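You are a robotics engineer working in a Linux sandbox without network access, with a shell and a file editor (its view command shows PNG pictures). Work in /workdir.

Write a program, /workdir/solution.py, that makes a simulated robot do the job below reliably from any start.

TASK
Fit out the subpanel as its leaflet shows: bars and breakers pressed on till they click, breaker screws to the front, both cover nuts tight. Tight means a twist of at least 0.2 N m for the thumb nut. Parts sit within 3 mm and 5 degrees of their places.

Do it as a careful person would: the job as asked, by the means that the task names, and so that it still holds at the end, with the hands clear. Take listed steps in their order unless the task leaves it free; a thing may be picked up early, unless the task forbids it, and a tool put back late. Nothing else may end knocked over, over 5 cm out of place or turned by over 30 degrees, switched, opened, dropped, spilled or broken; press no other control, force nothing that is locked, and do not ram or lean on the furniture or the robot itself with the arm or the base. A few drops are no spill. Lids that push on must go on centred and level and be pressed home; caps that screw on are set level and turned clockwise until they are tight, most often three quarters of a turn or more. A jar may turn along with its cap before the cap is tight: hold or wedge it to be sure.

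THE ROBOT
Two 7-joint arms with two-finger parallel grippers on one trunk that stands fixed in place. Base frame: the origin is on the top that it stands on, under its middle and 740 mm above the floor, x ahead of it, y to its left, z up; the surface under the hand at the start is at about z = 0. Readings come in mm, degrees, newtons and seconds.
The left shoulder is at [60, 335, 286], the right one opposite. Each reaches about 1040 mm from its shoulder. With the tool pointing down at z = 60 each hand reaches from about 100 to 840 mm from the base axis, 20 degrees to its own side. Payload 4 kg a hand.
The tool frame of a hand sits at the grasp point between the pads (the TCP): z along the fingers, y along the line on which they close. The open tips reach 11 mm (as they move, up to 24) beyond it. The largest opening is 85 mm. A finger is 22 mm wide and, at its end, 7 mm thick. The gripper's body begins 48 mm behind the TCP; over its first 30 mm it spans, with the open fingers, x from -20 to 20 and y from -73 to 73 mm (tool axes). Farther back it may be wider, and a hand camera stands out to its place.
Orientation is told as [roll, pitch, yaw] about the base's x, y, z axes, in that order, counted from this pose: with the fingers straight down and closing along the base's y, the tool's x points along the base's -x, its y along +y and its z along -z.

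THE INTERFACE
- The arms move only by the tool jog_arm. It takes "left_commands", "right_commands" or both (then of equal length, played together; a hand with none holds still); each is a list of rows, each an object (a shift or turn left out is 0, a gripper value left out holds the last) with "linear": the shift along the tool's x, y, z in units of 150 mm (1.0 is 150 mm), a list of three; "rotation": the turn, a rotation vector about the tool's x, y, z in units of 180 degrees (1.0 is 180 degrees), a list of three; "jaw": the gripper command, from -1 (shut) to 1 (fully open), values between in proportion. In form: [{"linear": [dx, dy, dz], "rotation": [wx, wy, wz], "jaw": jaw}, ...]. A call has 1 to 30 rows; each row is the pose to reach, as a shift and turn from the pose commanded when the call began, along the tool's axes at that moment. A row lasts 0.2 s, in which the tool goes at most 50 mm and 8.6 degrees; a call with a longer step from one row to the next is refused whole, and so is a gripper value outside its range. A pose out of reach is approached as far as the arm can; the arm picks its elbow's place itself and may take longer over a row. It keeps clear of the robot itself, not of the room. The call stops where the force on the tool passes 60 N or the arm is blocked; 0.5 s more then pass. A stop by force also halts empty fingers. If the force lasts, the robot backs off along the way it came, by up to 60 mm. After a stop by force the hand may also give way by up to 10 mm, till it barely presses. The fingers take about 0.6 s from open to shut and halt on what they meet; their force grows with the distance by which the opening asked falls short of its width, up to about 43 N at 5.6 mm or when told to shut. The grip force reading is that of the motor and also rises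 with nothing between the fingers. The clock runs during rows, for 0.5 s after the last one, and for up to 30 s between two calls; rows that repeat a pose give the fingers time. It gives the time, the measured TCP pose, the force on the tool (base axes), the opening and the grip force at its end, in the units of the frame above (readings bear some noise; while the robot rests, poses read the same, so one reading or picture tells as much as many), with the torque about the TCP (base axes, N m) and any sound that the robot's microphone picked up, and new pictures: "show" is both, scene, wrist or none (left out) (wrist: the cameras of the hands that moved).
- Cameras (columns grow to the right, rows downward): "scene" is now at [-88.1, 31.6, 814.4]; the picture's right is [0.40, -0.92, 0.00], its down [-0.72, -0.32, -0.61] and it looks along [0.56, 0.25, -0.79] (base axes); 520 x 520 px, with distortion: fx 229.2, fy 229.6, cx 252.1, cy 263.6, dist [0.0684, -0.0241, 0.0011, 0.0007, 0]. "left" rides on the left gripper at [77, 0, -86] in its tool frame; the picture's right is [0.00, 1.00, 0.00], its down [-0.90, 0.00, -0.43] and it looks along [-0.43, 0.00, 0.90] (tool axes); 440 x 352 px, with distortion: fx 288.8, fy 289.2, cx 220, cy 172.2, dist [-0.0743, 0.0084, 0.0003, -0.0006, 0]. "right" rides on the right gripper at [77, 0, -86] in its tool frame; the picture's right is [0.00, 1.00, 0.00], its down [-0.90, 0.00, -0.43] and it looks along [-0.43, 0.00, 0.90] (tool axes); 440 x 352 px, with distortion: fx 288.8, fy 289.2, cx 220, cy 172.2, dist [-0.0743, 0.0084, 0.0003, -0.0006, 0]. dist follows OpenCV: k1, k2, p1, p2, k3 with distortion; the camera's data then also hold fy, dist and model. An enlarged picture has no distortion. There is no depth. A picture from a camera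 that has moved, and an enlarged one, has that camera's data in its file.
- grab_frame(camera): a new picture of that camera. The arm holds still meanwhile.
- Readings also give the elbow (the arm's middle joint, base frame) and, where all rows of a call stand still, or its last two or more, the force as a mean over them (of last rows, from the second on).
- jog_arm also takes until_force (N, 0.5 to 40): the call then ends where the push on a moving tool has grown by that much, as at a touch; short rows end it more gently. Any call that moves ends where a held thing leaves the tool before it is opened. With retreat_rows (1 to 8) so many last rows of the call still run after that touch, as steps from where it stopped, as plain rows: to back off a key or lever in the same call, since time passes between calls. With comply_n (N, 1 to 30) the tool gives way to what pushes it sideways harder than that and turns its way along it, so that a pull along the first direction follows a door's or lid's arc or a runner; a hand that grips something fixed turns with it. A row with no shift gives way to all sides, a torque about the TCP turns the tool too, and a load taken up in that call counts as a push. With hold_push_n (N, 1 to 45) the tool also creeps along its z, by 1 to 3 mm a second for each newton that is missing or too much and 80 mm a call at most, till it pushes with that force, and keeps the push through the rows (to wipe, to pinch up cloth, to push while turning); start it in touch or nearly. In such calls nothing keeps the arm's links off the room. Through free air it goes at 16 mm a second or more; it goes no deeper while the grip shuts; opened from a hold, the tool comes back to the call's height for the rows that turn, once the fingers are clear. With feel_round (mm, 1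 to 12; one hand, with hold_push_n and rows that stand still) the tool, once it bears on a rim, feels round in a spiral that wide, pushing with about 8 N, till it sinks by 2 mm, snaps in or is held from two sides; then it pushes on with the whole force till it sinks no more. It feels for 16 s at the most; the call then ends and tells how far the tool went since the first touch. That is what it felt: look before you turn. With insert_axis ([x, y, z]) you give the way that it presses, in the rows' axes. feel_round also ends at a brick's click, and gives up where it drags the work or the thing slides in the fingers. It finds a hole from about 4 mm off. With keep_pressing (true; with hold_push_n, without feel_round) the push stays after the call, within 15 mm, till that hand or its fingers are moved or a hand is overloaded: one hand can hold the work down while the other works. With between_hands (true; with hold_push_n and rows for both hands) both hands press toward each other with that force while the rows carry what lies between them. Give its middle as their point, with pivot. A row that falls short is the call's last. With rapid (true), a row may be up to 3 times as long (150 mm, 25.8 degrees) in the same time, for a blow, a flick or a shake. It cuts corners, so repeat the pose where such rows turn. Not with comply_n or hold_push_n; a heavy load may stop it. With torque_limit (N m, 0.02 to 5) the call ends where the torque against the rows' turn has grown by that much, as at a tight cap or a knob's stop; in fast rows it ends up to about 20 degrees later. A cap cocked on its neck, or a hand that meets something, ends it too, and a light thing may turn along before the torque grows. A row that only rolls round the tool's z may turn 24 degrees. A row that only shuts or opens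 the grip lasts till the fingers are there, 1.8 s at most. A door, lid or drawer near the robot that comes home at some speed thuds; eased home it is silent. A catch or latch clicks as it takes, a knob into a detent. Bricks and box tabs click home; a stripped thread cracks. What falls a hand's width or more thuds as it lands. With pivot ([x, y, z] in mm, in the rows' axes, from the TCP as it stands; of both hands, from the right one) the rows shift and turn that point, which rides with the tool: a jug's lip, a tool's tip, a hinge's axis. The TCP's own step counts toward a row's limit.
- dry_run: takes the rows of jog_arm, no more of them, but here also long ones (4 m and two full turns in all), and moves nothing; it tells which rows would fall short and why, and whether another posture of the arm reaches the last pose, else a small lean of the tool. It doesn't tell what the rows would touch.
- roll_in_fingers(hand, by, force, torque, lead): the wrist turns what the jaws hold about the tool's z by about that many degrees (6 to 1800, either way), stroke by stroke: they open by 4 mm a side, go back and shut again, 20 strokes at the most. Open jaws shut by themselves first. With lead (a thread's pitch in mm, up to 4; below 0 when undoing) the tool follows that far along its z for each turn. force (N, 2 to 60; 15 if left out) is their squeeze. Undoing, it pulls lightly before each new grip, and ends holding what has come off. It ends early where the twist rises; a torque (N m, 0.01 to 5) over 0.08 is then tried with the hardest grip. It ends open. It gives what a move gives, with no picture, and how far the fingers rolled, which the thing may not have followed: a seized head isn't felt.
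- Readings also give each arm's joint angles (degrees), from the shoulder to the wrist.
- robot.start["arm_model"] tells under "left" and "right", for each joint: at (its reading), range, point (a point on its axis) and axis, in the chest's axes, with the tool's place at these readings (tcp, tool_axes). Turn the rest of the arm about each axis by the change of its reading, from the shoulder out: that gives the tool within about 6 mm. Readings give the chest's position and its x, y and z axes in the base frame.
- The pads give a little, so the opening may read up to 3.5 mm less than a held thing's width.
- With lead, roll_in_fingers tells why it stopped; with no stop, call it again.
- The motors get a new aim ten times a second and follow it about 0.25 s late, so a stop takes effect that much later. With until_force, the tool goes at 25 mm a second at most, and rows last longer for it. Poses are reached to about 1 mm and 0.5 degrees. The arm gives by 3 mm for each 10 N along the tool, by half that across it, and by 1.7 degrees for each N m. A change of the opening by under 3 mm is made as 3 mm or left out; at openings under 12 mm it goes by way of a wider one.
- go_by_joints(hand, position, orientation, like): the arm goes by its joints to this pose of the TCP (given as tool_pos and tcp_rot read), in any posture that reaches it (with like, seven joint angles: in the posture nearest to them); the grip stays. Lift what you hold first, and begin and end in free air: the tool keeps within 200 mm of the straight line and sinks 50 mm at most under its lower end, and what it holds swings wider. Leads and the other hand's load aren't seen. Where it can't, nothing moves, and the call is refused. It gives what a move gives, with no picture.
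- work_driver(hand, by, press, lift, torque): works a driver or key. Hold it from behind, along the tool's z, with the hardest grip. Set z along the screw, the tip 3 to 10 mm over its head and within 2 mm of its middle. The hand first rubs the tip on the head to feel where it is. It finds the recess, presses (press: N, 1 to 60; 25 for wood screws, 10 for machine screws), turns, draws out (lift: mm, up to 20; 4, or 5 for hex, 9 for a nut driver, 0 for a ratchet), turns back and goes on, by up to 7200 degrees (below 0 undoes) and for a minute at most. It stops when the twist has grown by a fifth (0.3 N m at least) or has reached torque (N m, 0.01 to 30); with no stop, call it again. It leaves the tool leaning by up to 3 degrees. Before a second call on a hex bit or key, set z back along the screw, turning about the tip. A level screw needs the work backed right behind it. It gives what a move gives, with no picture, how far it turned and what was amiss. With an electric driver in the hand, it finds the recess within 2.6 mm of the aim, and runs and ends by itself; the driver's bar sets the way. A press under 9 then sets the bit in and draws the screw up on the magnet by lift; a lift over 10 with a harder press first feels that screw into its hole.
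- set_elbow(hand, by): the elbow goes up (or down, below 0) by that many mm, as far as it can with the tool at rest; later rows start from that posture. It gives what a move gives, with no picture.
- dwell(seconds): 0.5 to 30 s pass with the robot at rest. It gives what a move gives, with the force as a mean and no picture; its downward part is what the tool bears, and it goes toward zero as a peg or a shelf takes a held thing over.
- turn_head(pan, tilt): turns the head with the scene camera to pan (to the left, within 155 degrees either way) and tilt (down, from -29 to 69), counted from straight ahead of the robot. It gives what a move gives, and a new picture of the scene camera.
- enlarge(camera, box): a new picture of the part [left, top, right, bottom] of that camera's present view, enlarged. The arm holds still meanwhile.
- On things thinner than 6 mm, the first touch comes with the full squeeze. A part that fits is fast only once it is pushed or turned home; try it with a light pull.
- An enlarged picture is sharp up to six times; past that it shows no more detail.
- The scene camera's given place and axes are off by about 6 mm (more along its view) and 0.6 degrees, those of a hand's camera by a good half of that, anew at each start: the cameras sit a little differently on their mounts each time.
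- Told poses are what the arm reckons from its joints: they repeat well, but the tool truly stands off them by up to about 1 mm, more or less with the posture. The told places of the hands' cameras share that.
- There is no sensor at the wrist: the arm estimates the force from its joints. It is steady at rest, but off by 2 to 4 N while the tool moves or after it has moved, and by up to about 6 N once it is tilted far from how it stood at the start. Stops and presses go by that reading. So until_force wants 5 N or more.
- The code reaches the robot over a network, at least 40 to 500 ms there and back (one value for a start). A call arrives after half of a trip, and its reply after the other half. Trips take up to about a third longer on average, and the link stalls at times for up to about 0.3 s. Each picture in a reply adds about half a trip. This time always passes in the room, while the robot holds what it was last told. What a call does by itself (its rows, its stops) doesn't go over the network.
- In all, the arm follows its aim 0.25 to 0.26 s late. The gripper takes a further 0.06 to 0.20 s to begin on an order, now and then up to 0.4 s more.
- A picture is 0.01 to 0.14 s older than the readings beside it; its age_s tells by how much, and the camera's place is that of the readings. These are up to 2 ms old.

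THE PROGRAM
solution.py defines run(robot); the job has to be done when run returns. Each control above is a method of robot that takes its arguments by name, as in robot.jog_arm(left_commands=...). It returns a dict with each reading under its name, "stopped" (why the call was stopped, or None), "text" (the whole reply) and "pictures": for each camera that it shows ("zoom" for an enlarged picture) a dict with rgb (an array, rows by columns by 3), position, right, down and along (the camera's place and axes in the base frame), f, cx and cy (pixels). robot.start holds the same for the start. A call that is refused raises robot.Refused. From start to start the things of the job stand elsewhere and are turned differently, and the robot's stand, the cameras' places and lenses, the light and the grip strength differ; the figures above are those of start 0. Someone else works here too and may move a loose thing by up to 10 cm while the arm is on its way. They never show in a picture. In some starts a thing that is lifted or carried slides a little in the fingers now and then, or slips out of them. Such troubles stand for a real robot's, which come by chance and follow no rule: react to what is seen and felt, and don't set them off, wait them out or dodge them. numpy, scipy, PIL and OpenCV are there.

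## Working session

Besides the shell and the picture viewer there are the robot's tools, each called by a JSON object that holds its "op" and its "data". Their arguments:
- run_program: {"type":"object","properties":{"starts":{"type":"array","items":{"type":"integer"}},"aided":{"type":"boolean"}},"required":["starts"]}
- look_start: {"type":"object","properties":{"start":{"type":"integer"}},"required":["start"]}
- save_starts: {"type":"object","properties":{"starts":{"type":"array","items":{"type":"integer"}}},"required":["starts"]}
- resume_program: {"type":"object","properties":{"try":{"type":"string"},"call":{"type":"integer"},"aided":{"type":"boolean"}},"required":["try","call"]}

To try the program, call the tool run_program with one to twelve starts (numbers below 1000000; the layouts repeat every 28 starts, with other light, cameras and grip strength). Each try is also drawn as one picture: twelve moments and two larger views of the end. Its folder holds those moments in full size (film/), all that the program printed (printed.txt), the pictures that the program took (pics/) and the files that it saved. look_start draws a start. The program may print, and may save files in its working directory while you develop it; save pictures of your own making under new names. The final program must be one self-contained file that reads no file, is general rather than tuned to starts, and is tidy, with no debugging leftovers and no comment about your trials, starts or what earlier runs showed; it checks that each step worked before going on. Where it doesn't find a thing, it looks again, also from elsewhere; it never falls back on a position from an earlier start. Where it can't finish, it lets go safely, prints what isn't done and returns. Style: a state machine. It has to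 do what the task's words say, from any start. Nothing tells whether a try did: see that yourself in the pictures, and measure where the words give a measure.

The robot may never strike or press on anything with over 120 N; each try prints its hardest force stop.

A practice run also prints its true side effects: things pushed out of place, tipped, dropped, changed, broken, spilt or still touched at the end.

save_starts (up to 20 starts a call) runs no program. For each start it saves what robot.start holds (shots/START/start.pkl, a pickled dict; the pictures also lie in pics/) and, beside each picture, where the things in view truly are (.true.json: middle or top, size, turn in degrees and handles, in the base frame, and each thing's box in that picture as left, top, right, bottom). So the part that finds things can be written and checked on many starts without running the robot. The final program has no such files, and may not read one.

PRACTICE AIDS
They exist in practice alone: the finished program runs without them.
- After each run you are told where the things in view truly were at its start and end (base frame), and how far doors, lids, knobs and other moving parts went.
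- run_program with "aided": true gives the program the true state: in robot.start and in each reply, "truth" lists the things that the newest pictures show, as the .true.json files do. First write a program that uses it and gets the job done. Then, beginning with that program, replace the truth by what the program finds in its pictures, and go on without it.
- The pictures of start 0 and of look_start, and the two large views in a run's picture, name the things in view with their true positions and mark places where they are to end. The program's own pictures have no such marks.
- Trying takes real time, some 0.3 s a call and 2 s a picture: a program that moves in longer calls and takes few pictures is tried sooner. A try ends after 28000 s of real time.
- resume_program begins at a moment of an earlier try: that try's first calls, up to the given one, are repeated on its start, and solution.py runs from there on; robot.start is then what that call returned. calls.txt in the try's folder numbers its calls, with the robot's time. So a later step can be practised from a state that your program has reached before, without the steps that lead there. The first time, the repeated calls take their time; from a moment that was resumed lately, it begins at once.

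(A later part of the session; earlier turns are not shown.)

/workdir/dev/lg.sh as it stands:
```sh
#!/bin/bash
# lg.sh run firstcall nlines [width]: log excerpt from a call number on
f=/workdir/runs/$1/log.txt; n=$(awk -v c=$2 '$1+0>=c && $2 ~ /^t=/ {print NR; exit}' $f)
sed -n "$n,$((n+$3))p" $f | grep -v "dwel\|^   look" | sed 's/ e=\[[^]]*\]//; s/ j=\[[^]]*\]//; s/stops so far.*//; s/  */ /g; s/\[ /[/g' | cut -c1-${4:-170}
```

{"op": "run_program", "data": {"starts": [3,11,12,13,14,15,16,17]}}

```text
start 3: the program ran to its end; ended at 1364 s after 570 calls; force stops 0; side effects: none; picture: runs/028_start3/film.png
truly, at the start (base frame, mm): cable grommet middle [669.0, 432.0, 14.0], turned 162.0 degrees; cable grommet middle [602.0, 409.0, 14.0], turned -171.0 degrees; cable grommet middle [546.0, 427.0, 14.0], turned 170.0 degrees; subpanel cover middle [264.0, 274.0, 12.0], turned -97.0 degrees; neutral bar middle [462.0, 345.0, 12.0], turned -161.0 degrees; ground bar middle [612.0, 334.0, 12.0], turned 174.0 degrees; main breaker middle [760.0, 103.0, 34.0], turned -180.0 degrees; red double breaker middle [843.0, 387.0, 34.0], turned 166.0 degrees; yellow breaker middle [882.0, 276.0, 34.0], turned -180.0 degrees; yellow breaker middle [769.0, 367.0, 34.0], turned 154.0 degrees; white breaker middle [972.0, 122.0, 34.0], turned 165.0 degrees; blue breaker middle [772.0, 213.0, 34.0], turned 169.0 degrees; white breaker middle [921.0, 362.0, 34.0], turned -176.0 degrees; yellow breaker middle [828.0, 153.0, 34.0], turned 161.0 degrees; blue breaker middle [972.0, 257.0, 34.0], turned 166.0 degrees; blue breaker middle [894.0, 105.0, 34.0], turned -167.0 degrees
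truly, at the end (base frame, mm): cable grommet middle [440.0, 303.0, 42.0], turned -180.0 degrees; cable grommet middle [550.0, 303.0, 42.0], turned -180.0 degrees; cable grommet middle [660.0, 303.0, 42.0], turned -180.0 degrees; subpanel cover middle [551.0, 215.0, 68.0], turned 180.0 degrees; neutral bar middle [615.0, 268.0, 34.0], turned -180.0 degrees; ground bar middle [485.0, 268.0, 34.0], turned -180.0 degrees; main breaker middle [664.0, 193.0, 48.0], turned 180.0 degrees; red double breaker middle [626.0, 193.0, 48.0], turned 180.0 degrees; yellow breaker middle [502.0, 193.0, 48.0], turned -180.0 degrees; yellow breaker middle [598.0, 193.0, 48.0], turned 180.0 degrees; white breaker middle [522.0, 193.0, 48.0], turned -180.0 degrees; blue breaker middle [541.0, 193.0, 48.0], turned -180.0 degrees; white breaker middle [560.0, 193.0, 48.0], turned -180.0 degrees; yellow breaker middle [579.0, 193.0, 48.0], turned 180.0 degrees; blue breaker middle [464.0, 193.0, 48.0], turned -180.0 degrees; blue breaker middle [483.0, 193.0, 48.0], turned 180.0 degrees
The subpanel is fitted out.
robot time 1363 real 1265 cpu 81 views 112 calls 570

start 11: the program ran to its end; ended at 1383 s after 605 calls; force stops 0; side effects: none; picture: runs/028_start11/film.png
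truly, at the start (base frame, mm): cable grommet middle [644.0, 334.0, 14.0], turned -173.0 degrees; cable grommet middle [494.0, 361.0, 14.0], turned -178.0 degrees; cable grommet middle [513.0, 419.0, 14.0], turned 173.0 degrees; subpanel cover middle [268.0, 241.0, 12.0], turned -96.0 degrees; neutral bar middle [497.0, 320.0, 12.0], turned -173.0 degrees; ground bar middle [586.0, 371.0, 12.0], turned -180.0 degrees; main breaker middle [768.0, 163.0, 34.0], turned 166.0 degrees; red double breaker middle [837.0, 361.0, 34.0], turned 174.0 degrees; yellow breaker middle [898.0, 256.0, 34.0], turned 177.0 degrees; yellow breaker middle [729.0, 299.0, 34.0], turned -166.0 degrees; white breaker middle [1017.0, 230.0, 34.0], turned 163.0 degrees; blue breaker middle [774.0, 266.0, 34.0], turned -175.0 degrees; white breaker middle [911.0, 395.0, 34.0], turned -150.0 degrees; yellow breaker middle [837.0, 168.0, 34.0], turned -158.0 degrees; blue breaker middle [939.0, 254.0, 34.0], turned 177.0 degrees; blue breaker middle [888.0, 151.0, 34.0], turned 173.0 degrees
truly, at the end (base frame, mm): cable grommet middle [441.0, 304.0, 42.0], turned -180.0 degrees; cable grommet middle [660.0, 304.0, 42.0], turned -180.0 degrees; cable grommet middle [550.0, 303.0, 42.0], turned 180.0 degrees; subpanel cover middle [550.0, 215.0, 68.0], turned -180.0 degrees; neutral bar middle [615.0, 268.0, 34.0], turned -180.0 degrees; ground bar middle [485.0, 268.0, 34.0], turned 180.0 degrees; main breaker middle [664.0, 193.0, 48.0], turned 180.0 degrees; red double breaker middle [626.0, 193.0, 48.0], turned 180.0 degrees; yellow breaker middle [502.0, 193.0, 48.0], turned -180.0 degrees; yellow breaker middle [598.0, 193.0, 48.0], turned 180.0 degrees; white breaker middle [522.0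, 193.0, 48.0], turned -180.0 degrees; blue breaker middle [541.0, 193.0, 48.0], turned 180.0 degrees; white breaker middle [560.0, 193.0, 48.0], turned -180.0 degrees; yellow breaker middle [579.0, 193.0, 48.0], turned 180.0 degrees; blue breaker middle [464.0, 193.0, 48.0], turned 180.0 degrees; blue breaker middle [483.0, 193.0, 48.0], turned 180.0 degrees
[step 5 call 174 view 38] Trouble in carry: stopped in row 3 (left hand): the held thing left the tool; the commanded pose is now the measured one
The subpanel is fitted out.
robot time 1383 real 1337 cpu 94 views 115 calls 605

start 12: the program ran to its end; ended at 1360 s after 614 calls; force stops 0; side effects: none; picture: runs/028_start12/film.png
truly, at the start (base frame, mm): cable grommet middle [715.0, 421.0, 14.0], turned 174.0 degrees; cable grommet middle [653.0, 427.0, 14.0], turned 177.0 degrees; cable grommet middle [545.0, 416.0, 14.0], turned 165.0 degrees; subpanel cover middle [211.0, 265.0, 12.0], turned -90.0 degrees; neutral bar middle [471.0, 324.0, 12.0], turned 170.0 degrees; ground bar middle [674.0, 357.0, 12.0], turned 160.0 degrees; main breaker middle [789.0, 112.0, 34.0], turned 170.0 degrees; red double breaker middle [842.0, 393.0, 34.0], turned 180.0 degrees; yellow breaker middle [909.0, 269.0, 34.0], turned -170.0 degrees; yellow breaker middle [768.0, 412.0, 34.0], turned -168.0 degrees; white breaker middle [975.0, 111.0, 34.0], turned -169.0 degrees; blue breaker middle [748.0, 244.0, 34.0], turned -166.0 degrees; white breaker middle [896.0, 379.0, 34.0], turned 176.0 degrees; yellow breaker middle [857.0, 108.0, 34.0], turned -177.0 degrees; blue breaker middle [1002.0, 220.0, 34.0], turned 156.0 degrees; blue breaker middle [922.0, 139.0, 34.0], turned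 -161.0 degrees
truly, at the end (base frame, mm): cable grommet middle [440.0, 303.0, 42.0], turned 180.0 degrees; cable grommet middle [550.0, 304.0, 42.0], turned 180.0 degrees; cable grommet middle [660.0, 303.0, 42.0], turned 180.0 degrees; subpanel cover middle [551.0, 215.0, 68.0], turned -180.0 degrees; neutral bar middle [615.0, 268.0, 34.0], turned -180.0 degrees; ground bar middle [485.0, 268.0, 34.0], turned -180.0 degrees; main breaker middle [664.0, 193.0, 48.0], turned 180.0 degrees; red double breaker middle [626.0, 193.0, 48.0], turned 180.0 degrees; yellow breaker middle [579.0, 193.0, 48.0], turned 180.0 degrees; yellow breaker middle [598.0, 193.0, 48.0], turned 180.0 degrees; white breaker middle [522.0, 193.0, 48.0], turned 180.0 degrees; blue breaker middle [541.0, 193.0, 48.0], turned 180.0 degrees; white breaker middle [560.0, 193.0, 48.0], turned -180.0 degrees; yellow breaker middle [502.0, 193.0, 48.0], turned -180.0 degrees; blue breaker middle [464.0, 193.0, 48.0], turned 180.0 degrees; blue breaker middle [483.0, 193.0, 48.0], turned 180.0 degrees
[step 9 call 248 view 49] Trouble in carry: stopped in row 5 (left hand): the held thing left the tool; the commanded pose is now the measured one
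The subpanel is fitted out.
robot time 1360 real 1318 cpu 94 views 116 calls 614

start 13: the program ran to its end; ended at 1324 s after 588 calls; force stops 0; side effects: none; picture: runs/028_start13/film.png
truly, at the start (base frame, mm): cable grommet middle [603.0, 356.0, 14.0], turned -173.0 degrees; cable grommet middle [641.0, 428.0, 14.0], turned 164.0 degrees; cable grommet middle [533.0, 444.0, 14.0], turned -177.0 degrees; subpanel cover middle [253.0, 246.0, 12.0], turned -88.0 degrees; neutral bar middle [478.0, 360.0, 12.0], turned 173.0 degrees; ground bar middle [564.0, 316.0, 12.0], turned -177.0 degrees; main breaker middle [782.0, 144.0, 34.0], turned 171.0 degrees; red double breaker middle [849.0, 390.0, 34.0], turned 178.0 degrees; yellow breaker middle [892.0, 246.0, 34.0], turned 179.0 degrees; yellow breaker middle [736.0, 377.0, 34.0], turned 167.0 degrees; white breaker middle [1012.0, 242.0, 34.0], turned 171.0 degrees; blue breaker middle [793.0, 346.0, 34.0], turned -167.0 degrees; white breaker middle [917.0, 358.0, 34.0], turned -163.0 degrees; yellow breaker middle [838.0, 145.0, 34.0], turned -175.0 degrees; blue breaker middle [963.0, 244.0, 34.0], turned -178.0 degrees; blue breaker middle [903.0, 136.0, 34.0], turned -152.0 degrees
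truly, at the end (base frame, mm): cable grommet middle [550.0, 303.0, 42.0], turned 180.0 degrees; cable grommet middle [440.0, 304.0, 42.0], turned -180.0 degrees; cable grommet middle [660.0, 303.0, 42.0], turned 180.0 degrees; subpanel cover middle [550.0, 215.0, 68.0], turned 180.0 degrees; neutral bar middle [615.0, 268.0, 34.0], turned 180.0 degrees; ground bar middle [485.0, 268.0, 34.0], turned 180.0 degrees; main breaker middle [664.0, 193.0, 48.0], turned 180.0 degrees; red double breaker middle [626.0, 193.0, 48.0], turned 180.0 degrees; yellow breaker middle [502.0, 193.0, 48.0], turned -180.0 degrees; yellow breaker middle [598.0, 193.0, 48.0], turned 180.0 degrees; white breaker middle [522.0, 193.0, 48.0], turned 180.0 degrees; blue breaker middle [541.0, 193.0, 48.0], turned 180.0 degrees; white breaker middle [560.0, 193.0, 48.0], turned 180.0 degrees; yellow breaker middle [579.0, 193.0, 48.0], turned 180.0 degrees; blue breaker middle [464.0, 193.0, 48.0], turned 180.0 degrees; blue breaker middle [483.0, 193.0, 48.0], turned -180.0 degrees
The subpanel is fitted out.
robot time 1324 real 1277 cpu 86 views 109 calls 588

start 14: the program ran to its end; ended at 1387 s after 606 calls; force stops 0; side effects: none; picture: runs/028_start14/film.png
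truly, at the start (base frame, mm): cable grommet middle [743.0, 277.0, 14.0], turned 179.0 degrees; cable grommet middle [624.0, 388.0, 14.0], turned -169.0 degrees; cable grommet middle [683.0, 398.0, 14.0], turned 168.0 degrees; subpanel cover middle [246.0, 243.0, 12.0], turned -97.0 degrees; neutral bar middle [456.0, 337.0, 12.0], turned 172.0 degrees; ground bar middle [640.0, 338.0, 12.0], turned -161.0 degrees; main breaker middle [788.0, 159.0, 34.0], turned 165.0 degrees; red double breaker middle [860.0, 403.0, 34.0], turned 176.0 degrees; yellow breaker middle [913.0, 260.0, 34.0], turned 166.0 degrees; yellow breaker middle [805.0, 376.0, 34.0], turned 165.0 degrees; white breaker middle [946.0, 119.0, 34.0], turned -177.0 degrees; blue breaker middle [741.0, 365.0, 34.0], turned 153.0 degrees; white breaker middle [914.0, 386.0, 34.0], turned 175.0 degrees; yellow breaker middle [802.0, 268.0, 34.0], turned -178.0 degrees; blue breaker middle [965.0, 237.0, 34.0], turned -168.0 degrees; blue breaker middle [865.0, 151.0, 34.0], turned -161.0 degrees
truly, at the end (base frame, mm): cable grommet middle [440.0, 304.0, 42.0], turned 180.0 degrees; cable grommet middle [660.0, 303.0, 42.0], turned 180.0 degrees; cable grommet middle [550.0, 304.0, 42.0], turned 180.0 degrees; subpanel cover middle [551.0, 215.0, 68.0], turned 180.0 degrees; neutral bar middle [615.0, 268.0, 34.0], turned -180.0 degrees; ground bar middle [485.0, 268.0, 34.0], turned 180.0 degrees; main breaker middle [664.0, 193.0, 48.0], turned -180.0 degrees; red double breaker middle [626.0, 193.0, 48.0], turned -180.0 degrees; yellow breaker middle [502.0, 193.0, 48.0], turned -180.0 degrees; yellow breaker middle [579.0, 193.0, 48.0], turned -180.0 degrees; white breaker middle [521.0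, 193.0, 48.0], turned -180.0 degrees; blue breaker middle [540.0, 193.0, 48.0], turned 180.0 degrees; white breaker middle [560.0, 193.0, 48.0], turned -180.0 degrees; yellow breaker middle [598.0, 193.0, 48.0], turned -180.0 degrees; blue breaker middle [464.0, 193.0, 48.0], turned -180.0 degrees; blue breaker middle [483.0, 193.0, 48.0], turned -180.0 degrees
[step 20 call 572 view 108] Trouble in grasp: the nut has moved
The subpanel is fitted out.
robot time 1387 real 1310 cpu 83 views 114 calls 605

start 15: the program ran to its end; ended at 1282 s after 583 calls; force stops 0; side effects: none; picture: runs/028_start15/film.png
truly, at the start (base frame, mm): cable grommet middle [690.0, 423.0, 14.0], turned 171.0 degrees; cable grommet middle [604.0, 362.0, 14.0], turned -164.0 degrees; cable grommet middle [529.0, 436.0, 14.0], turned 162.0 degrees; subpanel cover middle [238.0, 249.0, 12.0], turned -89.0 degrees; neutral bar middle [412.0, 354.0, 12.0], turned -163.0 degrees; ground bar middle [591.0, 320.0, 12.0], turned 172.0 degrees; main breaker middle [793.0, 169.0, 34.0], turned 172.0 degrees; red double breaker middle [850.0, 366.0, 34.0], turned 172.0 degrees; yellow breaker middle [921.0, 253.0, 34.0], turned -167.0 degrees; yellow breaker middle [740.0, 291.0, 34.0], turned -178.0 degrees; white breaker middle [968.0, 154.0, 34.0], turned -179.0 degrees; blue breaker middle [806.0, 271.0, 34.0], turned 180.0 degrees; white breaker middle [908.0, 347.0, 34.0], turned 173.0 degrees; yellow breaker middle [856.0, 152.0, 34.0], turned 168.0 degrees; blue breaker middle [964.0, 248.0, 34.0], turned 179.0 degrees; blue breaker middle [927.0, 152.0, 34.0], turned 178.0 degrees
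truly, at the end (base frame, mm): cable grommet middle [440.0, 303.0, 42.0], turned -180.0 degrees; cable grommet middle [550.0, 304.0, 42.0], turned 180.0 degrees; cable grommet middle [660.0, 304.0, 42.0], turned -180.0 degrees; subpanel cover middle [550.0, 215.0, 68.0], turned -180.0 degrees; neutral bar middle [615.0, 268.0, 34.0], turned 180.0 degrees; ground bar middle [485.0, 268.0, 34.0], turned -180.0 degrees; main breaker middle [664.0, 193.0, 48.0], turned 180.0 degrees; red double breaker middle [626.0, 193.0, 48.0], turned 180.0 degrees; yellow breaker middle [502.0, 193.0, 48.0], turned -180.0 degrees; yellow breaker middle [598.0, 193.0, 48.0], turned 180.0 degrees; white breaker middle [522.0, 193.0, 48.0], turned 180.0 degrees; blue breaker middle [541.0, 193.0, 48.0], turned 180.0 degrees; white breaker middle [560.0, 193.0, 48.0], turned 180.0 degrees; yellow breaker middle [579.0, 193.0, 48.0], turned 180.0 degrees; blue breaker middle [464.0, 193.0, 48.0], turned 180.0 degrees; blue breaker middle [483.0, 193.0, 48.0], turned 180.0 degrees
[step 16 call 433 view 85] Trouble in carry: stopped in row 4 (left hand): the held thing left the tool; the commanded pose is now the measured one
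The subpanel is fitted out.
robot time 1282 real 1234 cpu 83 views 112 calls 583

start 16: the program ran to its end; ended at 1376 s after 643 calls; force stops 0; side effects: none; picture: runs/028_start16/film.png
truly, at the start (base frame, mm): cable grommet middle [752.0, 414.0, 14.0], turned 172.0 degrees; cable grommet middle [608.0, 398.0, 14.0], turned 168.0 degrees; cable grommet middle [529.0, 425.0, 14.0], turned 160.0 degrees; subpanel cover middle [221.0, 270.0, 12.0], turned -94.0 degrees; neutral bar middle [397.0, 345.0, 12.0], turned 167.0 degrees; ground bar middle [611.0, 354.0, 12.0], turned 174.0 degrees; main breaker middle [791.0, 150.0, 34.0], turned 176.0 degrees; red double breaker middle [849.0, 364.0, 34.0], turned 172.0 degrees; yellow breaker middle [905.0, 266.0, 34.0], turned 175.0 degrees; yellow breaker middle [798.0, 382.0, 34.0], turned -180.0 degrees; white breaker middle [998.0, 149.0, 34.0], turned 168.0 degrees; blue breaker middle [736.0, 259.0, 34.0], turned 163.0 degrees; white breaker middle [922.0, 396.0, 34.0], turned -174.0 degrees; yellow breaker middle [841.0, 140.0, 34.0], turned 180.0 degrees; blue breaker middle [996.0, 245.0, 34.0], turned -162.0 degrees; blue breaker middle [918.0, 147.0, 34.0], turned 177.0 degrees
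truly, at the end (base frame, mm): cable grommet middle [440.0, 303.0, 42.0], turned -180.0 degrees; cable grommet middle [550.0, 304.0, 42.0], turned -180.0 degrees; cable grommet middle [660.0, 304.0, 42.0], turned -180.0 degrees; subpanel cover middle [551.0, 215.0, 68.0], turned 180.0 degrees; neutral bar middle [615.0, 268.0, 34.0], turned -180.0 degrees; ground bar middle [485.0, 268.0, 34.0], turned -180.0 degrees; main breaker middle [664.0, 193.0, 48.0], turned -180.0 degrees; red double breaker middle [626.0, 193.0, 48.0], turned 180.0 degrees; yellow breaker middle [502.0, 193.0, 48.0], turned -180.0 degrees; yellow breaker middle [598.0, 193.0, 48.0], turned 180.0 degrees; white breaker middle [522.0, 193.0, 48.0], turned 180.0 degrees; blue breaker middle [483.0, 193.0, 48.0], turned 180.0 degrees; white breaker middle [560.0, 193.0, 48.0], turned -180.0 degrees; yellow breaker middle [579.0, 193.0, 48.0], turned 180.0 degrees; blue breaker middle [464.0, 193.0, 48.0], turned -180.0 degrees; blue breaker middle [541.0, 193.0, 48.0], turned 180.0 degrees
[step 5 call 181 view 38] Trouble in insert: the ground bar won't go home
The subpanel is fitted out.
robot time 1376 real 1332 cpu 81 views 121 calls 643

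start 17: the program ran to its end; ended at 1362 s after 613 calls; force stops 0; side effects: none; picture: runs/028_start17/film.png
truly, at the start (base frame, mm): cable grommet middle [681.0, 390.0, 14.0], turned 170.0 degrees; cable grommet middle [636.0, 434.0, 14.0], turned -158.0 degrees; cable grommet middle [583.0, 446.0, 14.0], turned -177.0 degrees; subpanel cover middle [258.0, 250.0, 12.0], turned -102.0 degrees; neutral bar middle [499.0, 338.0, 12.0], turned 167.0 degrees; ground bar middle [625.0, 341.0, 12.0], turned 162.0 degrees; main breaker middle [777.0, 153.0, 34.0], turned 174.0 degrees; red double breaker middle [839.0, 367.0, 34.0], turned 170.0 degrees; yellow breaker middle [912.0, 272.0, 34.0], turned -176.0 degrees; yellow breaker middle [731.0, 358.0, 34.0], turned 174.0 degrees; white breaker middle [993.0, 148.0, 34.0], turned -161.0 degrees; blue breaker middle [760.0, 258.0, 34.0], turned -157.0 degrees; white breaker middle [911.0, 414.0, 34.0], turned -172.0 degrees; yellow breaker middle [855.0, 138.0, 34.0], turned -172.0 degrees; blue breaker middle [999.0, 271.0, 34.0], turned 176.0 degrees; blue breaker middle [932.0, 149.0, 34.0], turned 169.0 degrees
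truly, at the end (base frame, mm): cable grommet middle [440.0, 304.0, 42.0], turned -180.0 degrees; cable grommet middle [550.0, 303.0, 42.0], turned 180.0 degrees; cable grommet middle [660.0, 303.0, 42.0], turned -180.0 degrees; subpanel cover middle [550.0, 215.0, 68.0], turned -180.0 degrees; neutral bar middle [615.0, 268.0, 34.0], turned -180.0 degrees; ground bar middle [485.0, 268.0, 34.0], turned -180.0 degrees; main breaker middle [664.0, 193.0, 48.0], turned 180.0 degrees; red double breaker middle [626.0, 193.0, 48.0], turned 180.0 degrees; yellow breaker middle [502.0, 193.0, 48.0], turned -180.0 degrees; yellow breaker middle [598.0, 193.0, 48.0], turned 180.0 degrees; white breaker middle [522.0, 193.0, 48.0], turned 180.0 degrees; blue breaker middle [541.0, 193.0, 48.0], turned 180.0 degrees; white breaker middle [560.0, 193.0, 48.0], turned -180.0 degrees; yellow breaker middle [579.0, 193.0, 48.0], turned -180.0 degrees; blue breaker middle [464.0, 193.0, 48.0], turned 180.0 degrees; blue breaker middle [483.0, 193.0, 48.0], turned 180.0 degrees
The subpanel is fitted out.
robot time 1362 real 1298 cpu 87 views 117 calls 613
```

```bash
cd /workdir; ls runs/028_start16 | grep -v "^v[0-9]" | head; ls runs/028_start16/film; for s in 3 11 12 13 14 15 16 17; do echo == $s; grep -h " roll " runs/028_start$s/log.txt | sed 's/ e=\[[^]]*\]//; s/ j=\[[^]]*\]//; s/  */ /g' | cut -c1-260; done
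```

```text
calls.txt
film
film.png
log.txt
pics
printed.txt
solution.py
00_0s.png
01_39s.png
02_108s.png
03_151s.png
04_213s.png
05_299s.png
06_418s.png
07_577s.png
08_790s.png
09_925s.png
10_1165s.png
11_1376s.png
== 3
 534 t=1022 roll p=[697.1 259.9 89.6] s=180 l=[-0. 0.] F=[-1.1 -1.9 1.3] w=38.4 g=0.1 fingers rolled: 900.0 | strokes: 6
 535 t=1094 roll p=[697.2 259.7 88.5] s=179 l=[ 1. -0.] F=[-0.1 -1.9 1.3] w=38.4 g=0.1 fingers rolled: 900.0 | strokes: 6
 536 t=1144 roll p=[696.8 260. 88.2] s=-26 l=[0. 0.] F=[ 0. -2.3 0.6] w=38.4 g=0.1 the twist at the wrist rose to the torque asked for fingers rolled: 372.0 | strokes: 5
 563 t=1245 roll p=[403.3 259.9 90. ] s=120 l=[-0. -0.] F=[-0.2 -2.9 2. ] w=38.7 g=0.0 fingers rolled: 960.0 | strokes: 6
 564 t=1317 roll p=[403.5 260.1 87.1] s=119 l=[-1. 0.] F=[-0.8 -2.1 0.9] w=38.7 g=0.0 fingers rolled: 900.0 | strokes: 6
 565 t=1357 roll p=[403.6 260. 85.8] s=-164 l=[-0. -0.] F=[-1.5 -3.3 1.9] w=38.4 g=0.0 the twist at the wrist rose to the torque asked for fingers rolled: 311.0 | strokes: 4
== 11
 570 t=1042 roll p=[697.1 259.7 90.3] s=170 l=[0. 0.] F=[ 0.1 -0.1 -1.1] w=38.5 g=0.2 fingers rolled: 910.0 | strokes: 6
 571 t=1114 roll p=[697.5 259.7 87.6] s=179 l=[-0. -1.] F=[ 0.7 1.4 -0.5] w=38.2 g=0.0 fingers rolled: 890.0 | strokes: 6
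 572 t=1168 roll p=[697.1 259.6 87.1] s=-78 l=[-0. -1.] F=[1.2 1.9 1. ] w=38.5 g=0.0 the twist at the wrist rose to the torque asked for fingers rolled: 437.0 | strokes: 5
 598 t=1266 roll p=[402.8 259.9 90.7] s=120 l=[ 0. -1.] F=[ 0.6 -0.2 0.4] w=38.5 g=0.1 fingers rolled: 960.0 | strokes: 6
 599 t=1338 roll p=[403.2 260.4 88.7] s=120 l=[-0. 0.] F=[-0.2 -1.7 -1.2] w=38.5 g=0.0 fingers rolled: 900.0 | strokes: 6
 600 t=1377 roll p=[403.5 260.6 88.4] s=-137 l=[-0. 0.] F=[ 0.5 -0.4 0.2] w=38.5 g=0.1 the twist at the wrist rose to the torque asked for fingers rolled: 296.0 | strokes: 4
== 12
 578 t=996 roll p=[698.2 259.8 91.5] s=180 l=[ 0. -0.] F=[0.1 3.3 0.8] w=38.4 g=0.1 fingers rolled: 900.0 | strokes: 6
 579 t=1067 roll p=[697.4 260.1 89.7] s=179 l=[-0. -1.] F=[-0.7 2.6 0.7] w=38.4 g=0.0 fingers rolled: 900.0 | strokes: 6
 580 t=1147 roll p=[697.1 260.8 89.1] s=-113 l=[ 0. -1.] F=[1. 2.9 1. ] w=38.4 g=0.0 the twist at the wrist rose to the torque asked for fingers rolled: 648.0 | strokes: 8
 607 t=1243 roll p=[403.1 259.6 90.5] s=120 l=[ 0. -0.] F=[1.4 1.5 0.3] w=38.8 g=0.1 fingers rolled: 960.0 | strokes: 6
 608 t=1316 roll p=[403.3 259.8 87. ] s=120 l=[-0. 0.] F=[0.7 1.6 0. ] w=38.8 g=0.0 fingers rolled: 900.0 | strokes: 6
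 609 t=1354 roll p=[403.5 260.1 86.8] s=-158 l=[ 0. -0.] F=[0.2 2.1 1.8] w=39.1 g=0.2 the twist at the wrist rose to the torque asked for fingers rolled: 321.0 | strokes: 4
== 13
 551 t=961 roll p=[696.5 259.2 91.1] s=-180 l=[ 1. -1.] F=[ 0.1 -1. 1.6] w=38.4 g=0.0 fingers rolled: 900.0 | strokes: 6
 552 t=1034 roll p=[697. 259.4 89.8] s=-180 l=[ 1. -0.] F=[-1.7 -1.8 -0.6] w=38.4 g=0.0 fingers rolled: 900.0 | strokes: 6
 553 t=1109 roll p=[696.9 259.3 88.8] s=-18 l=[ 1. -0.] F=[-0.4 -2.3 -0.5] w=38.4 g=0.1 the twist at the wrist rose to the torque asked for fingers rolled: 558.0 | strokes: 8
 581 t=1206 roll p=[402.8 259.5 91.4] s=119 l=[ 0. -0.] F=[-0.7 -1.7 -0.5] w=38.8 g=0.1 fingers rolled: 960.0 | strokes: 6
 582 t=1278 roll p=[403. 260.4 89.4] s=119 l=[-0. 0.] F=[-1.1 -1.5 -0.3] w=38.8 g=0.1 fingers rolled: 900.0 | strokes: 6
 583 t=1318 roll p=[403.5 260. 88.5] s=-156 l=[ 0. -0.] F=[ 1.6 -1.1 0. ] w=39.3 g=0.1 the twist at the wrist rose to the torque asked for fingers rolled: 311.0 | strokes: 4
== 14
 560 t=1030 roll p=[697.7 260. 90.9] s=180 l=[-0. -0.] F=[-2.8 -2. 0.5] w=38.1 g=0.0 fingers rolled: 900.0 | strokes: 6
 561 t=1102 roll p=[697. 260.1 88.8] s=180 l=[-0. 0.] F=[-3.7 -1.6 1.9] w=38.1 g=0.0 fingers rolled: 900.0 | strokes: 6
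 562 t=1158 roll p=[696.9 259.9 87.3] s=-15 l=[-0. 0.] F=[-2.7 -2.3 1.7] w=38.4 g=0.0 the twist at the wrist rose to the torque asked for fingers rolled: 372.0 | strokes: 6
 598 t=1271 roll p=[403. 259.7 91.1] s=120 l=[ 0. -0.] F=[-3.7 -0.2 1.4] w=38.4 g=0.1 fingers rolled: 960.0 | strokes: 6
 599 t=1342 roll p=[402.9 260.6 88.8] s=119 l=[-0. 0.] F=[-3.2 -0.5 1.6] w=38.1 g=0.1 fingers rolled: 900.0 | strokes: 6
 600 t=1381 roll p=[403.2 259.9 87.4] s=-154 l=[0. 0.] F=[-2.5 -2. 1.3] w=38.4 g=0.0 the twist at the wrist rose to the torque asked for fingers rolled: 321.0 | strokes: 4
== 15
 545 t=918 roll p=[697.7 259.1 90.8] s=180 l=[ 0. -1.] F=[0. 1.1 0.8] w=38.8 g=0.0 fingers rolled: 900.0 | strokes: 6
 546 t=990 roll p=[697.5 259.9 89.5] s=180 l=[-1. -1.] F=[0.2 0.2 1. ] w=38.8 g=0.1 fingers rolled: 900.0 | strokes: 6
 547 t=1055 roll p=[696.6 260.2 88.5] s=-61 l=[-1. -1.] F=[ 1.2 -0.1 0.2] w=39.2 g=0.0 fingers rolled: 596.0 | strokes: 6
 548 t=1069 roll p=[697.1 260.4 88.4] s=-97 l=[-1. -1.] F=[-0.7 -1.7 0.5] w=38.5 g=0.0 the twist at the wrist rose to the torque asked for fingers rolled: 29.0 | strokes: 2
 576 t=1165 roll p=[403. 259.2 90.7] s=120 l=[ 1. -0.] F=[0.9 0. 0.3] w=38.5 g=0.0 fingers rolled: 960.0 | strokes: 6
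 577 t=1237 roll p=[403.3 259.1 88.8] s=119 l=[-0. -0.] F=[ 1.1 -0.1 1.7] w=38.1 g=0.1 fingers rolled: 900.0 | strokes: 6
 578 t=1276 roll p=[403.5 259.5 87.5] s=-153 l=[ 0. -1.] F=[ 0.1 -0.5 1.1] w=38.5 g=0.1 the twist at the wrist rose to the torque asked for fingers rolled: 321.0 | strokes: 4
== 16
 608 t=1029 roll p=[697.8 259.6 91.8] s=180 l=[ 1. -0.] F=[-0.2 -0.1 -1.9] w=38.0 g=0.0 fingers rolled: 900.0 | strokes: 6
 609 t=1101 roll p=[696.9 259.8 88.8] s=179 l=[-0. -1.] F=[ 0.4 0.1 -0.9] w=38.0 g=0.1 fingers rolled: 900.0 | strokes: 6
 610 t=1165 roll p=[696.5 259.8 86.9] s=-19 l=[-0. -1.] F=[-0.4 0. -0.4] w=38.5 g=0.0 the twist at the wrist rose to the torque asked for fingers rolled: 553.0 | strokes: 6
 636 t=1260 roll p=[403.2 260.1 89.8] s=120 l=[-0. -0.] F=[-1.5 -1.5 -1.1] w=38.0 g=0.0 fingers rolled: 960.0 | strokes: 6
 637 t=1332 roll p=[403.3 260. 86.7] s=119 l=[0. 0.] F=[-0.8 0.2 -0.3] w=38.0 g=0.0 fingers rolled: 900.0 | strokes: 6
 638 t=1371 roll p=[402.9 259.6 85.9] s=-140 l=[-0. 1.] F=[-0.3 1.2 -1.9] w=38.5 g=0.0 the twist at the wrist rose to the torque asked for fingers rolled: 311.0 | strokes: 4
== 17
 578 t=1014 roll p=[697.1 259.2 91.8] s=179 l=[ 0. -0.] F=[-0.2 0.6 0. ] w=38.4 g=0.0 fingers rolled: 900.0 | strokes: 6
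 579 t=1087 roll p=[697.5 260.1 90.1] s=180 l=[ 0. -0.] F=[-0.3 1.2 -1. ] w=38.4 g=0.1 fingers rolled: 900.0 | strokes: 6
 580 t=1148 roll p=[697.5 258.7 89.8] s=-85 l=[1. 0.] F=[-0.8 0.1 -0.9] w=38.4 g=0.0 the twist at the wrist rose to the torque asked for fingers rolled: 429.0 | strokes: 7
 606 t=1245 roll p=[403.4 258.9 90.3] s=120 l=[-0. -0.] F=[-1.1 0.1 -0.9] w=38.8 g=0.1 fingers rolled: 960.0 | strokes: 6
 607 t=1317 roll p=[403.6 259.7 88.1] s=119 l=[-1. -0.] F=[ 0.3 1.2 -0.3] w=38.8 g=0.1 fingers rolled: 900.0 | strokes: 6
 608 t=1356 roll p=[403.2 259.5 87.4] s=-157 l=[-1. 0.] F=[-0.4 0.2 -0.1] w=39.1 g=0.1 the twist at the wrist rose to the torque asked for fingers rolled: 321.0 | strokes: 4
```

```bash
cd /workdir; dev/lg.sh 028_start16 140 100 190
```

```text
 140 t=234 jog_2T p=[615. 268.4 59.2] s=0 l=[-0. 0.] F=[0.7 -1.2 -1. ] w=14.8 g=50.6 
 141 t=235 jog_2T p=[615.1 268.4 59.3] s=0 l=[-0. 0.] F=[0.8 -1.2 -1.1] w=14.8 g=51.0 
 142 t=236 jog_2T p=[614.3 268. 60.2] s=0 l=[-0. 0.] F=[0. -0.7 -2.2] w=14.8 g=50.7 
insert [neutral bar #4] t=236 effort=4
 start [-0.2 0.2 12.6][-0. 0.2 0.1]
 143 t=238 jog_5T p=[614.6 267.8 50.1] s=0 l=[-0. 0.] F=[-0.1 0. -0.2] w=14.8 g=50.5 TOUCH 
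 144 t=239 jog_6 p=[614.6 267.9 49.9] s=0 l=[-0. -0.] F=[-0.2 -0.3 11.5] w=14.8 g=50.8 
 145 t=241 jog_6 p=[614.1 267.8 49. ] s=0 l=[-0. -0.] F=[-0.8 -0.1 20. ] w=14.8 g=50.5 heard: snap
 end [-0.2 -0. 1.4][-0.1 -0.3 0.1]
release [neutral bar #4] t=241 effort=4
 146 t=242 jog_2 p=[614.1 267.8 49. ] s=0 l=[-0. -0.] F=[-0.5 0. -0.8] w=14.8 g=50.6 
 147 t=243 jog_2 p=[614.1 267.8 48.9] s=0 l=[-0. -0.] F=[-0.7 -0.2 -1.2] w=23.9 g=0.0 
 148 t=245 jog_5 p=[613.8 267.8 117.2] s=0 l=[-0. -0.] F=[-0.8 0.1 -1.3] w=23.9 g=0.0 
choose [ground bar #5] t=245 effort=0
 plan fit ground bar [609.3 354.3 0. ] yaw -6 w 15/23 spin -6 lean [-1.1 -10. ] to [484.6 268.5]
inspect [ground bar #5] t=245 effort=1
 149 t=247 jog_4 p=[606.2 354.3 118.9] s=-6 l=[-1. -10.] F=[-1.1 -0.2 0. ] w=85.3 g=0.1 
 confirm ground bar [609.3 354.3] -> ground bar score 0.89 sight 1.00 moved [0.9 0.4 0.2][0.1 0. 0. ] True 
 take_in v033_inspect 0.4s fallen=False new [] gone [] missing {}
choose [ground bar #5] t=247 effort=1
 plan fit ground bar [610.2 354.6 0.2] yaw -6 w 15/23 spin -6 lean [-1. -9.9] to [484.6 268.5]
grasp [ground bar #5] t=247 effort=2
 151 t=249 jog_2 p=[607.4 354.8 118.8] s=-6 l=[-1. -10.] F=[0.6 -0.2 -0.3] w=23.1 g=0.1 
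 152 t=253 jog_20T p=[607.4 354.4 28.2] s=-6 l=[-1. -10.] F=[0.5 -0.2 -0.9] w=23.1 g=0.0 
 measure ground bar score 0.34 sight 1.00 moved [-0.2 -1.6 -0.1][0. -0.1 -1.3]
 154 t=255 jog_2 p=[607.5 354.5 28.4] s=-6 l=[-1. -10.] F=[0.5 -0.1 -0.8] w=15.1 g=50.8 
carry [ground bar #5] t=255 effort=2
 155 t=256 jog_3 p=[607.4 354.4 30.4] s=-6 l=[-1. -10.] F=[-0.7 -0.8 -0.6] w=15.1 g=50.7 
 156 t=258 jog_6 p=[607.2 354.4 121.3] s=-6 l=[-1. -10.] F=[-0.2 0.4 -1.2] w=15.1 g=50.8 
 157 t=259 jog_6 p=[481.8 269.4 121.1] s=1 l=[-0. -10.] F=[0.7 -0.6 -0.9] w=15.1 g=50.5 
 held ground bar change [3.4 1.8 2.7][-0.1 2. -0.2] supports [0.34, 0.34, 0.35, 0.31]
align [ground bar #5] t=259 effort=2
 159 t=261 jog_2 p=[477.1 267.7 119.3] s=1 l=[0. -12.] F=[0.1 -0.8 -1.3] w=15.1 g=50.7 
 160 t=264 jog_13T p=[477.8 267.2 61.4] s=1 l=[-0. -12.] F=[-1.1 0.3 2.6] w=15.1 g=51.0 
 held ground bar change [-1.7 0.6 -1.4][-0.1 -1. -0.6] supports [0.4, 0.38, 0.34, 0.4]
 box support 1.00 change [0.6 0.4 0.1][-0. 0. 0.]
 162 t=265 jog_2T p=[480.1 267.6 61.2] s=2 l=[-0. -11.] F=[-0.8 -0.4 3. ] w=15.1 g=50.8 
insert [ground bar #5] t=265 effort=2
 start [-0.2 -0.1 12.4][-0.1 -0.5 -0.2]
 163 t=267 jog_5T p=[480.5 267.3 47.8] s=2 l=[-0. -12.] F=[0. 0.4 6.2] w=15.1 g=51.0 
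 164 t=268 jog_6 p=[476.8 267.9 38.3] s=2 l=[0. -11.] F=[-1.3 1. 4.1] w=14.8 g=50.7 
 165 t=270 jog_2 p=[476.4 267.9 38.3] s=2 l=[0. -11.] F=[0.2 -0.5 0.8] w=14.8 g=51.0 
 166 t=272 jog_8 p=[477.2 267.4 62.6] s=2 l=[0. -11.] F=[0.2 -0.1 -0.3] w=14.8 g=50.9 
 end [-3.3 -0.1 13.8][0.1 -0. 0.2]
align [ground bar #5] t=272 effort=2
 167 t=273 jog_2T p=[479.7 266.6 62.2] s=2 l=[0. -11.] F=[0.4 0.1 -1. ] w=14.8 g=50.6 
 held ground bar change [0. 0. 0.][0. 0. 0.] supports [0.25, 0.21, 0.18, 0.25]
 box support 0.99 change [0.3 0.6 0.1][-0. 0.1 0. ]
 169 t=274 jog_2T p=[479.8 267.8 60.4] s=2 l=[0. -11.] F=[-0.4 0. -1.1] w=14.8 g=51.4 
 170 t=275 jog_2T p=[479.9 267.7 60.5] s=2 l=[0. -11.] F=[-0.5 0.1 -1.1] w=14.8 g=50.7 
insert [ground bar #5] t=275 effort=2
 start [-0.3 0. 11.7][0.1 -0.1 0.2]
 171 t=276 jog_5T p=[480.9 267.3 46.2] s=2 l=[0. -11.] F=[0.4 -0.4 -0.3] w=14.8 g=50.5 
 172 t=278 jog_6 p=[477.6 267.8 38.3] s=2 l=[0. -11.] F=[-0.7 -0.2 1.6] w=14.8 g=50.8 
 173 t=279 jog_2 p=[477.7 267.7 38.3] s=2 l=[0. -11.] F=[0. -0.2 1.3] w=14.8 g=50.8 
 174 t=281 jog_8 p=[477.7 267.6 63.1] s=2 l=[0. -11.] F=[0.1 0.2 -0.9] w=14.8 g=50.6 
 end [-2.5 -0.1 14.3][0.1 -0.1 0.2]
align [ground bar #5] t=281 effort=2
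 175 t=282 jog_2T p=[479.8 267.1 62.9] s=2 l=[0. -11.] F=[-0.4 0.5 -0.8] w=14.8 g=50.0 
 held ground bar change [0. 0. 0.][0. 0. 0.] supports [0.27, 0.24, 0.19, 0.25]
 box support 1.00 change [0.4 0.7 0.1][-0. 0. 0.]
 177 t=284 jog_2T p=[480.5 267.6 60.4] s=2 l=[0. -11.] F=[-0.6 -0.3 0.1] w=14.8 g=50.4 
insert [ground bar #5] t=284 effort=2
 start [0.1 -0.1 11.6][0.1 -0.1 0.2]
 178 t=285 jog_5T p=[480.5 267.4 46. ] s=2 l=[0. -11.] F=[0.5 -0.7 -0.5] w=14.8 g=50.6 
 179 t=287 jog_6 p=[477.6 267.7 38.4] s=2 l=[0. -11.] F=[-0.4 -1. 1.9] w=14.8 g=50.6 
 180 t=288 jog_2 p=[477.6 267.6 38.4] s=2 l=[0. -11.] F=[0.1 -1.4 1. ] w=14.8 g=50.5 
 181 t=290 jog_8 p=[478. 267.6 62.7] s=2 l=[0. -11.] F=[-0.1 0.4 -0.5] w=14.8 g=51.1 
 TROUBLE the ground bar won't go home
recover [ground bar #5] t=290 effort=5
 182 t=292 jog_4 p=[477.5 267.5 119.7] s=2 l=[0. -11.] F=[0. -0.7 -0.4] w=14.8 g=51.2 
set_down [ground bar #5] t=292 effort=5
 183 t=294 jog_6 p=[604.3 352.1 119.6] s=-5 l=[-1. -11.] F=[-0.4 -1.6 -1. ] w=14.8 g=51.1 
 184 t=299 jog_26T p=[604.9 352.2 26.9] s=-5 l=[-1. -11.] F=[0.5 -0.2 0.3] w=14.8 g=50.9 TOUCH 
 185 t=300 jog_2 p=[604.9 352.2 26.9] s=-5 l=[-1. -11.] F=[0.5 -0.4 0. ] w=14.8 g=50.3 
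 186 t=302 jog_2 p=[604.8 352.2 26.9] s=-5 l=[-1. -11.] F=[0.6 -0.5 -0.3] w=27.3 g=0.1 
choose [ground bar #5] t=302 effort=5
 plan fit ground bar [609.8 352.9 0.1] yaw -7 w 15/23 spin -7 lean [-1.8 -14.9] to [484.6 268.5]
inspect [ground bar #5] t=302 effort=6
 187 t=303 jog_6 p=[604.5 352.1 118.7] s=-5 l=[-1. -11.] F=[0.8 -0.8 -1. ] w=27.3 g=0.1 
 188 t=305 jog_2 p=[605.4 353. 119.4] s=-7 l=[-2. -15.] F=[0.2 0. -0.8] w=85.3 g=0.0 
 confirm ground bar [609.8 352.9] -> ground bar score 0.49 sight 1.00 moved [9. 0.6 -0. ][0. 0. 1.5] True 
 take_in v039_inspect 0.9s fallen=False new ['ground bar [667. 348. 0.] -6 up1.0 s0.86'] gone [] missing {}
choose [ground bar #5] t=305 effort=6
 plan set down ground bar [666.8 347.8 0.2] yaw -6 w 9/23 spin -6 lean [0.1 -0. ] to [673.6 386.4]
grasp [ground bar #5] t=305 effort=7
 190 t=308 jog_4 p=[666.3 348.3 117. ] s=-5 l=[-0. -0.] F=[-1.3 1. 0. ] w=22.9 g=0.1 
 191 t=312 jog_17T p=[666.7 347.4 39.9] s=-5 l=[0. -0.] F=[0.9 -0.1 0.8] w=22.9 g=0.0 
 measure ground bar score 0.90 sight 1.00 moved [-1. -0.2 0.2][-0.2 0.2 0.2]
 193 t=313 jog_2 p=[666.5 347.5 40. ] s=-5 l=[-0. -0.] F=[0.9 -0.8 0.4] w=8.8 g=51.1 
carry [ground bar #5] t=313 effort=7
 194 t=314 jog_3 p=[666.5 347.6 42. ] s=-5 l=[0. -0.] F=[-0.4 -0.5 -1.4] w=8.8 g=50.5 
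 195 t=316 jog_6 p=[665.9 347.5 133.4] s=-5 l=[-0. -0.] F=[-0.5 -0.7 -2.1] w=8.8 g=50.8 
```

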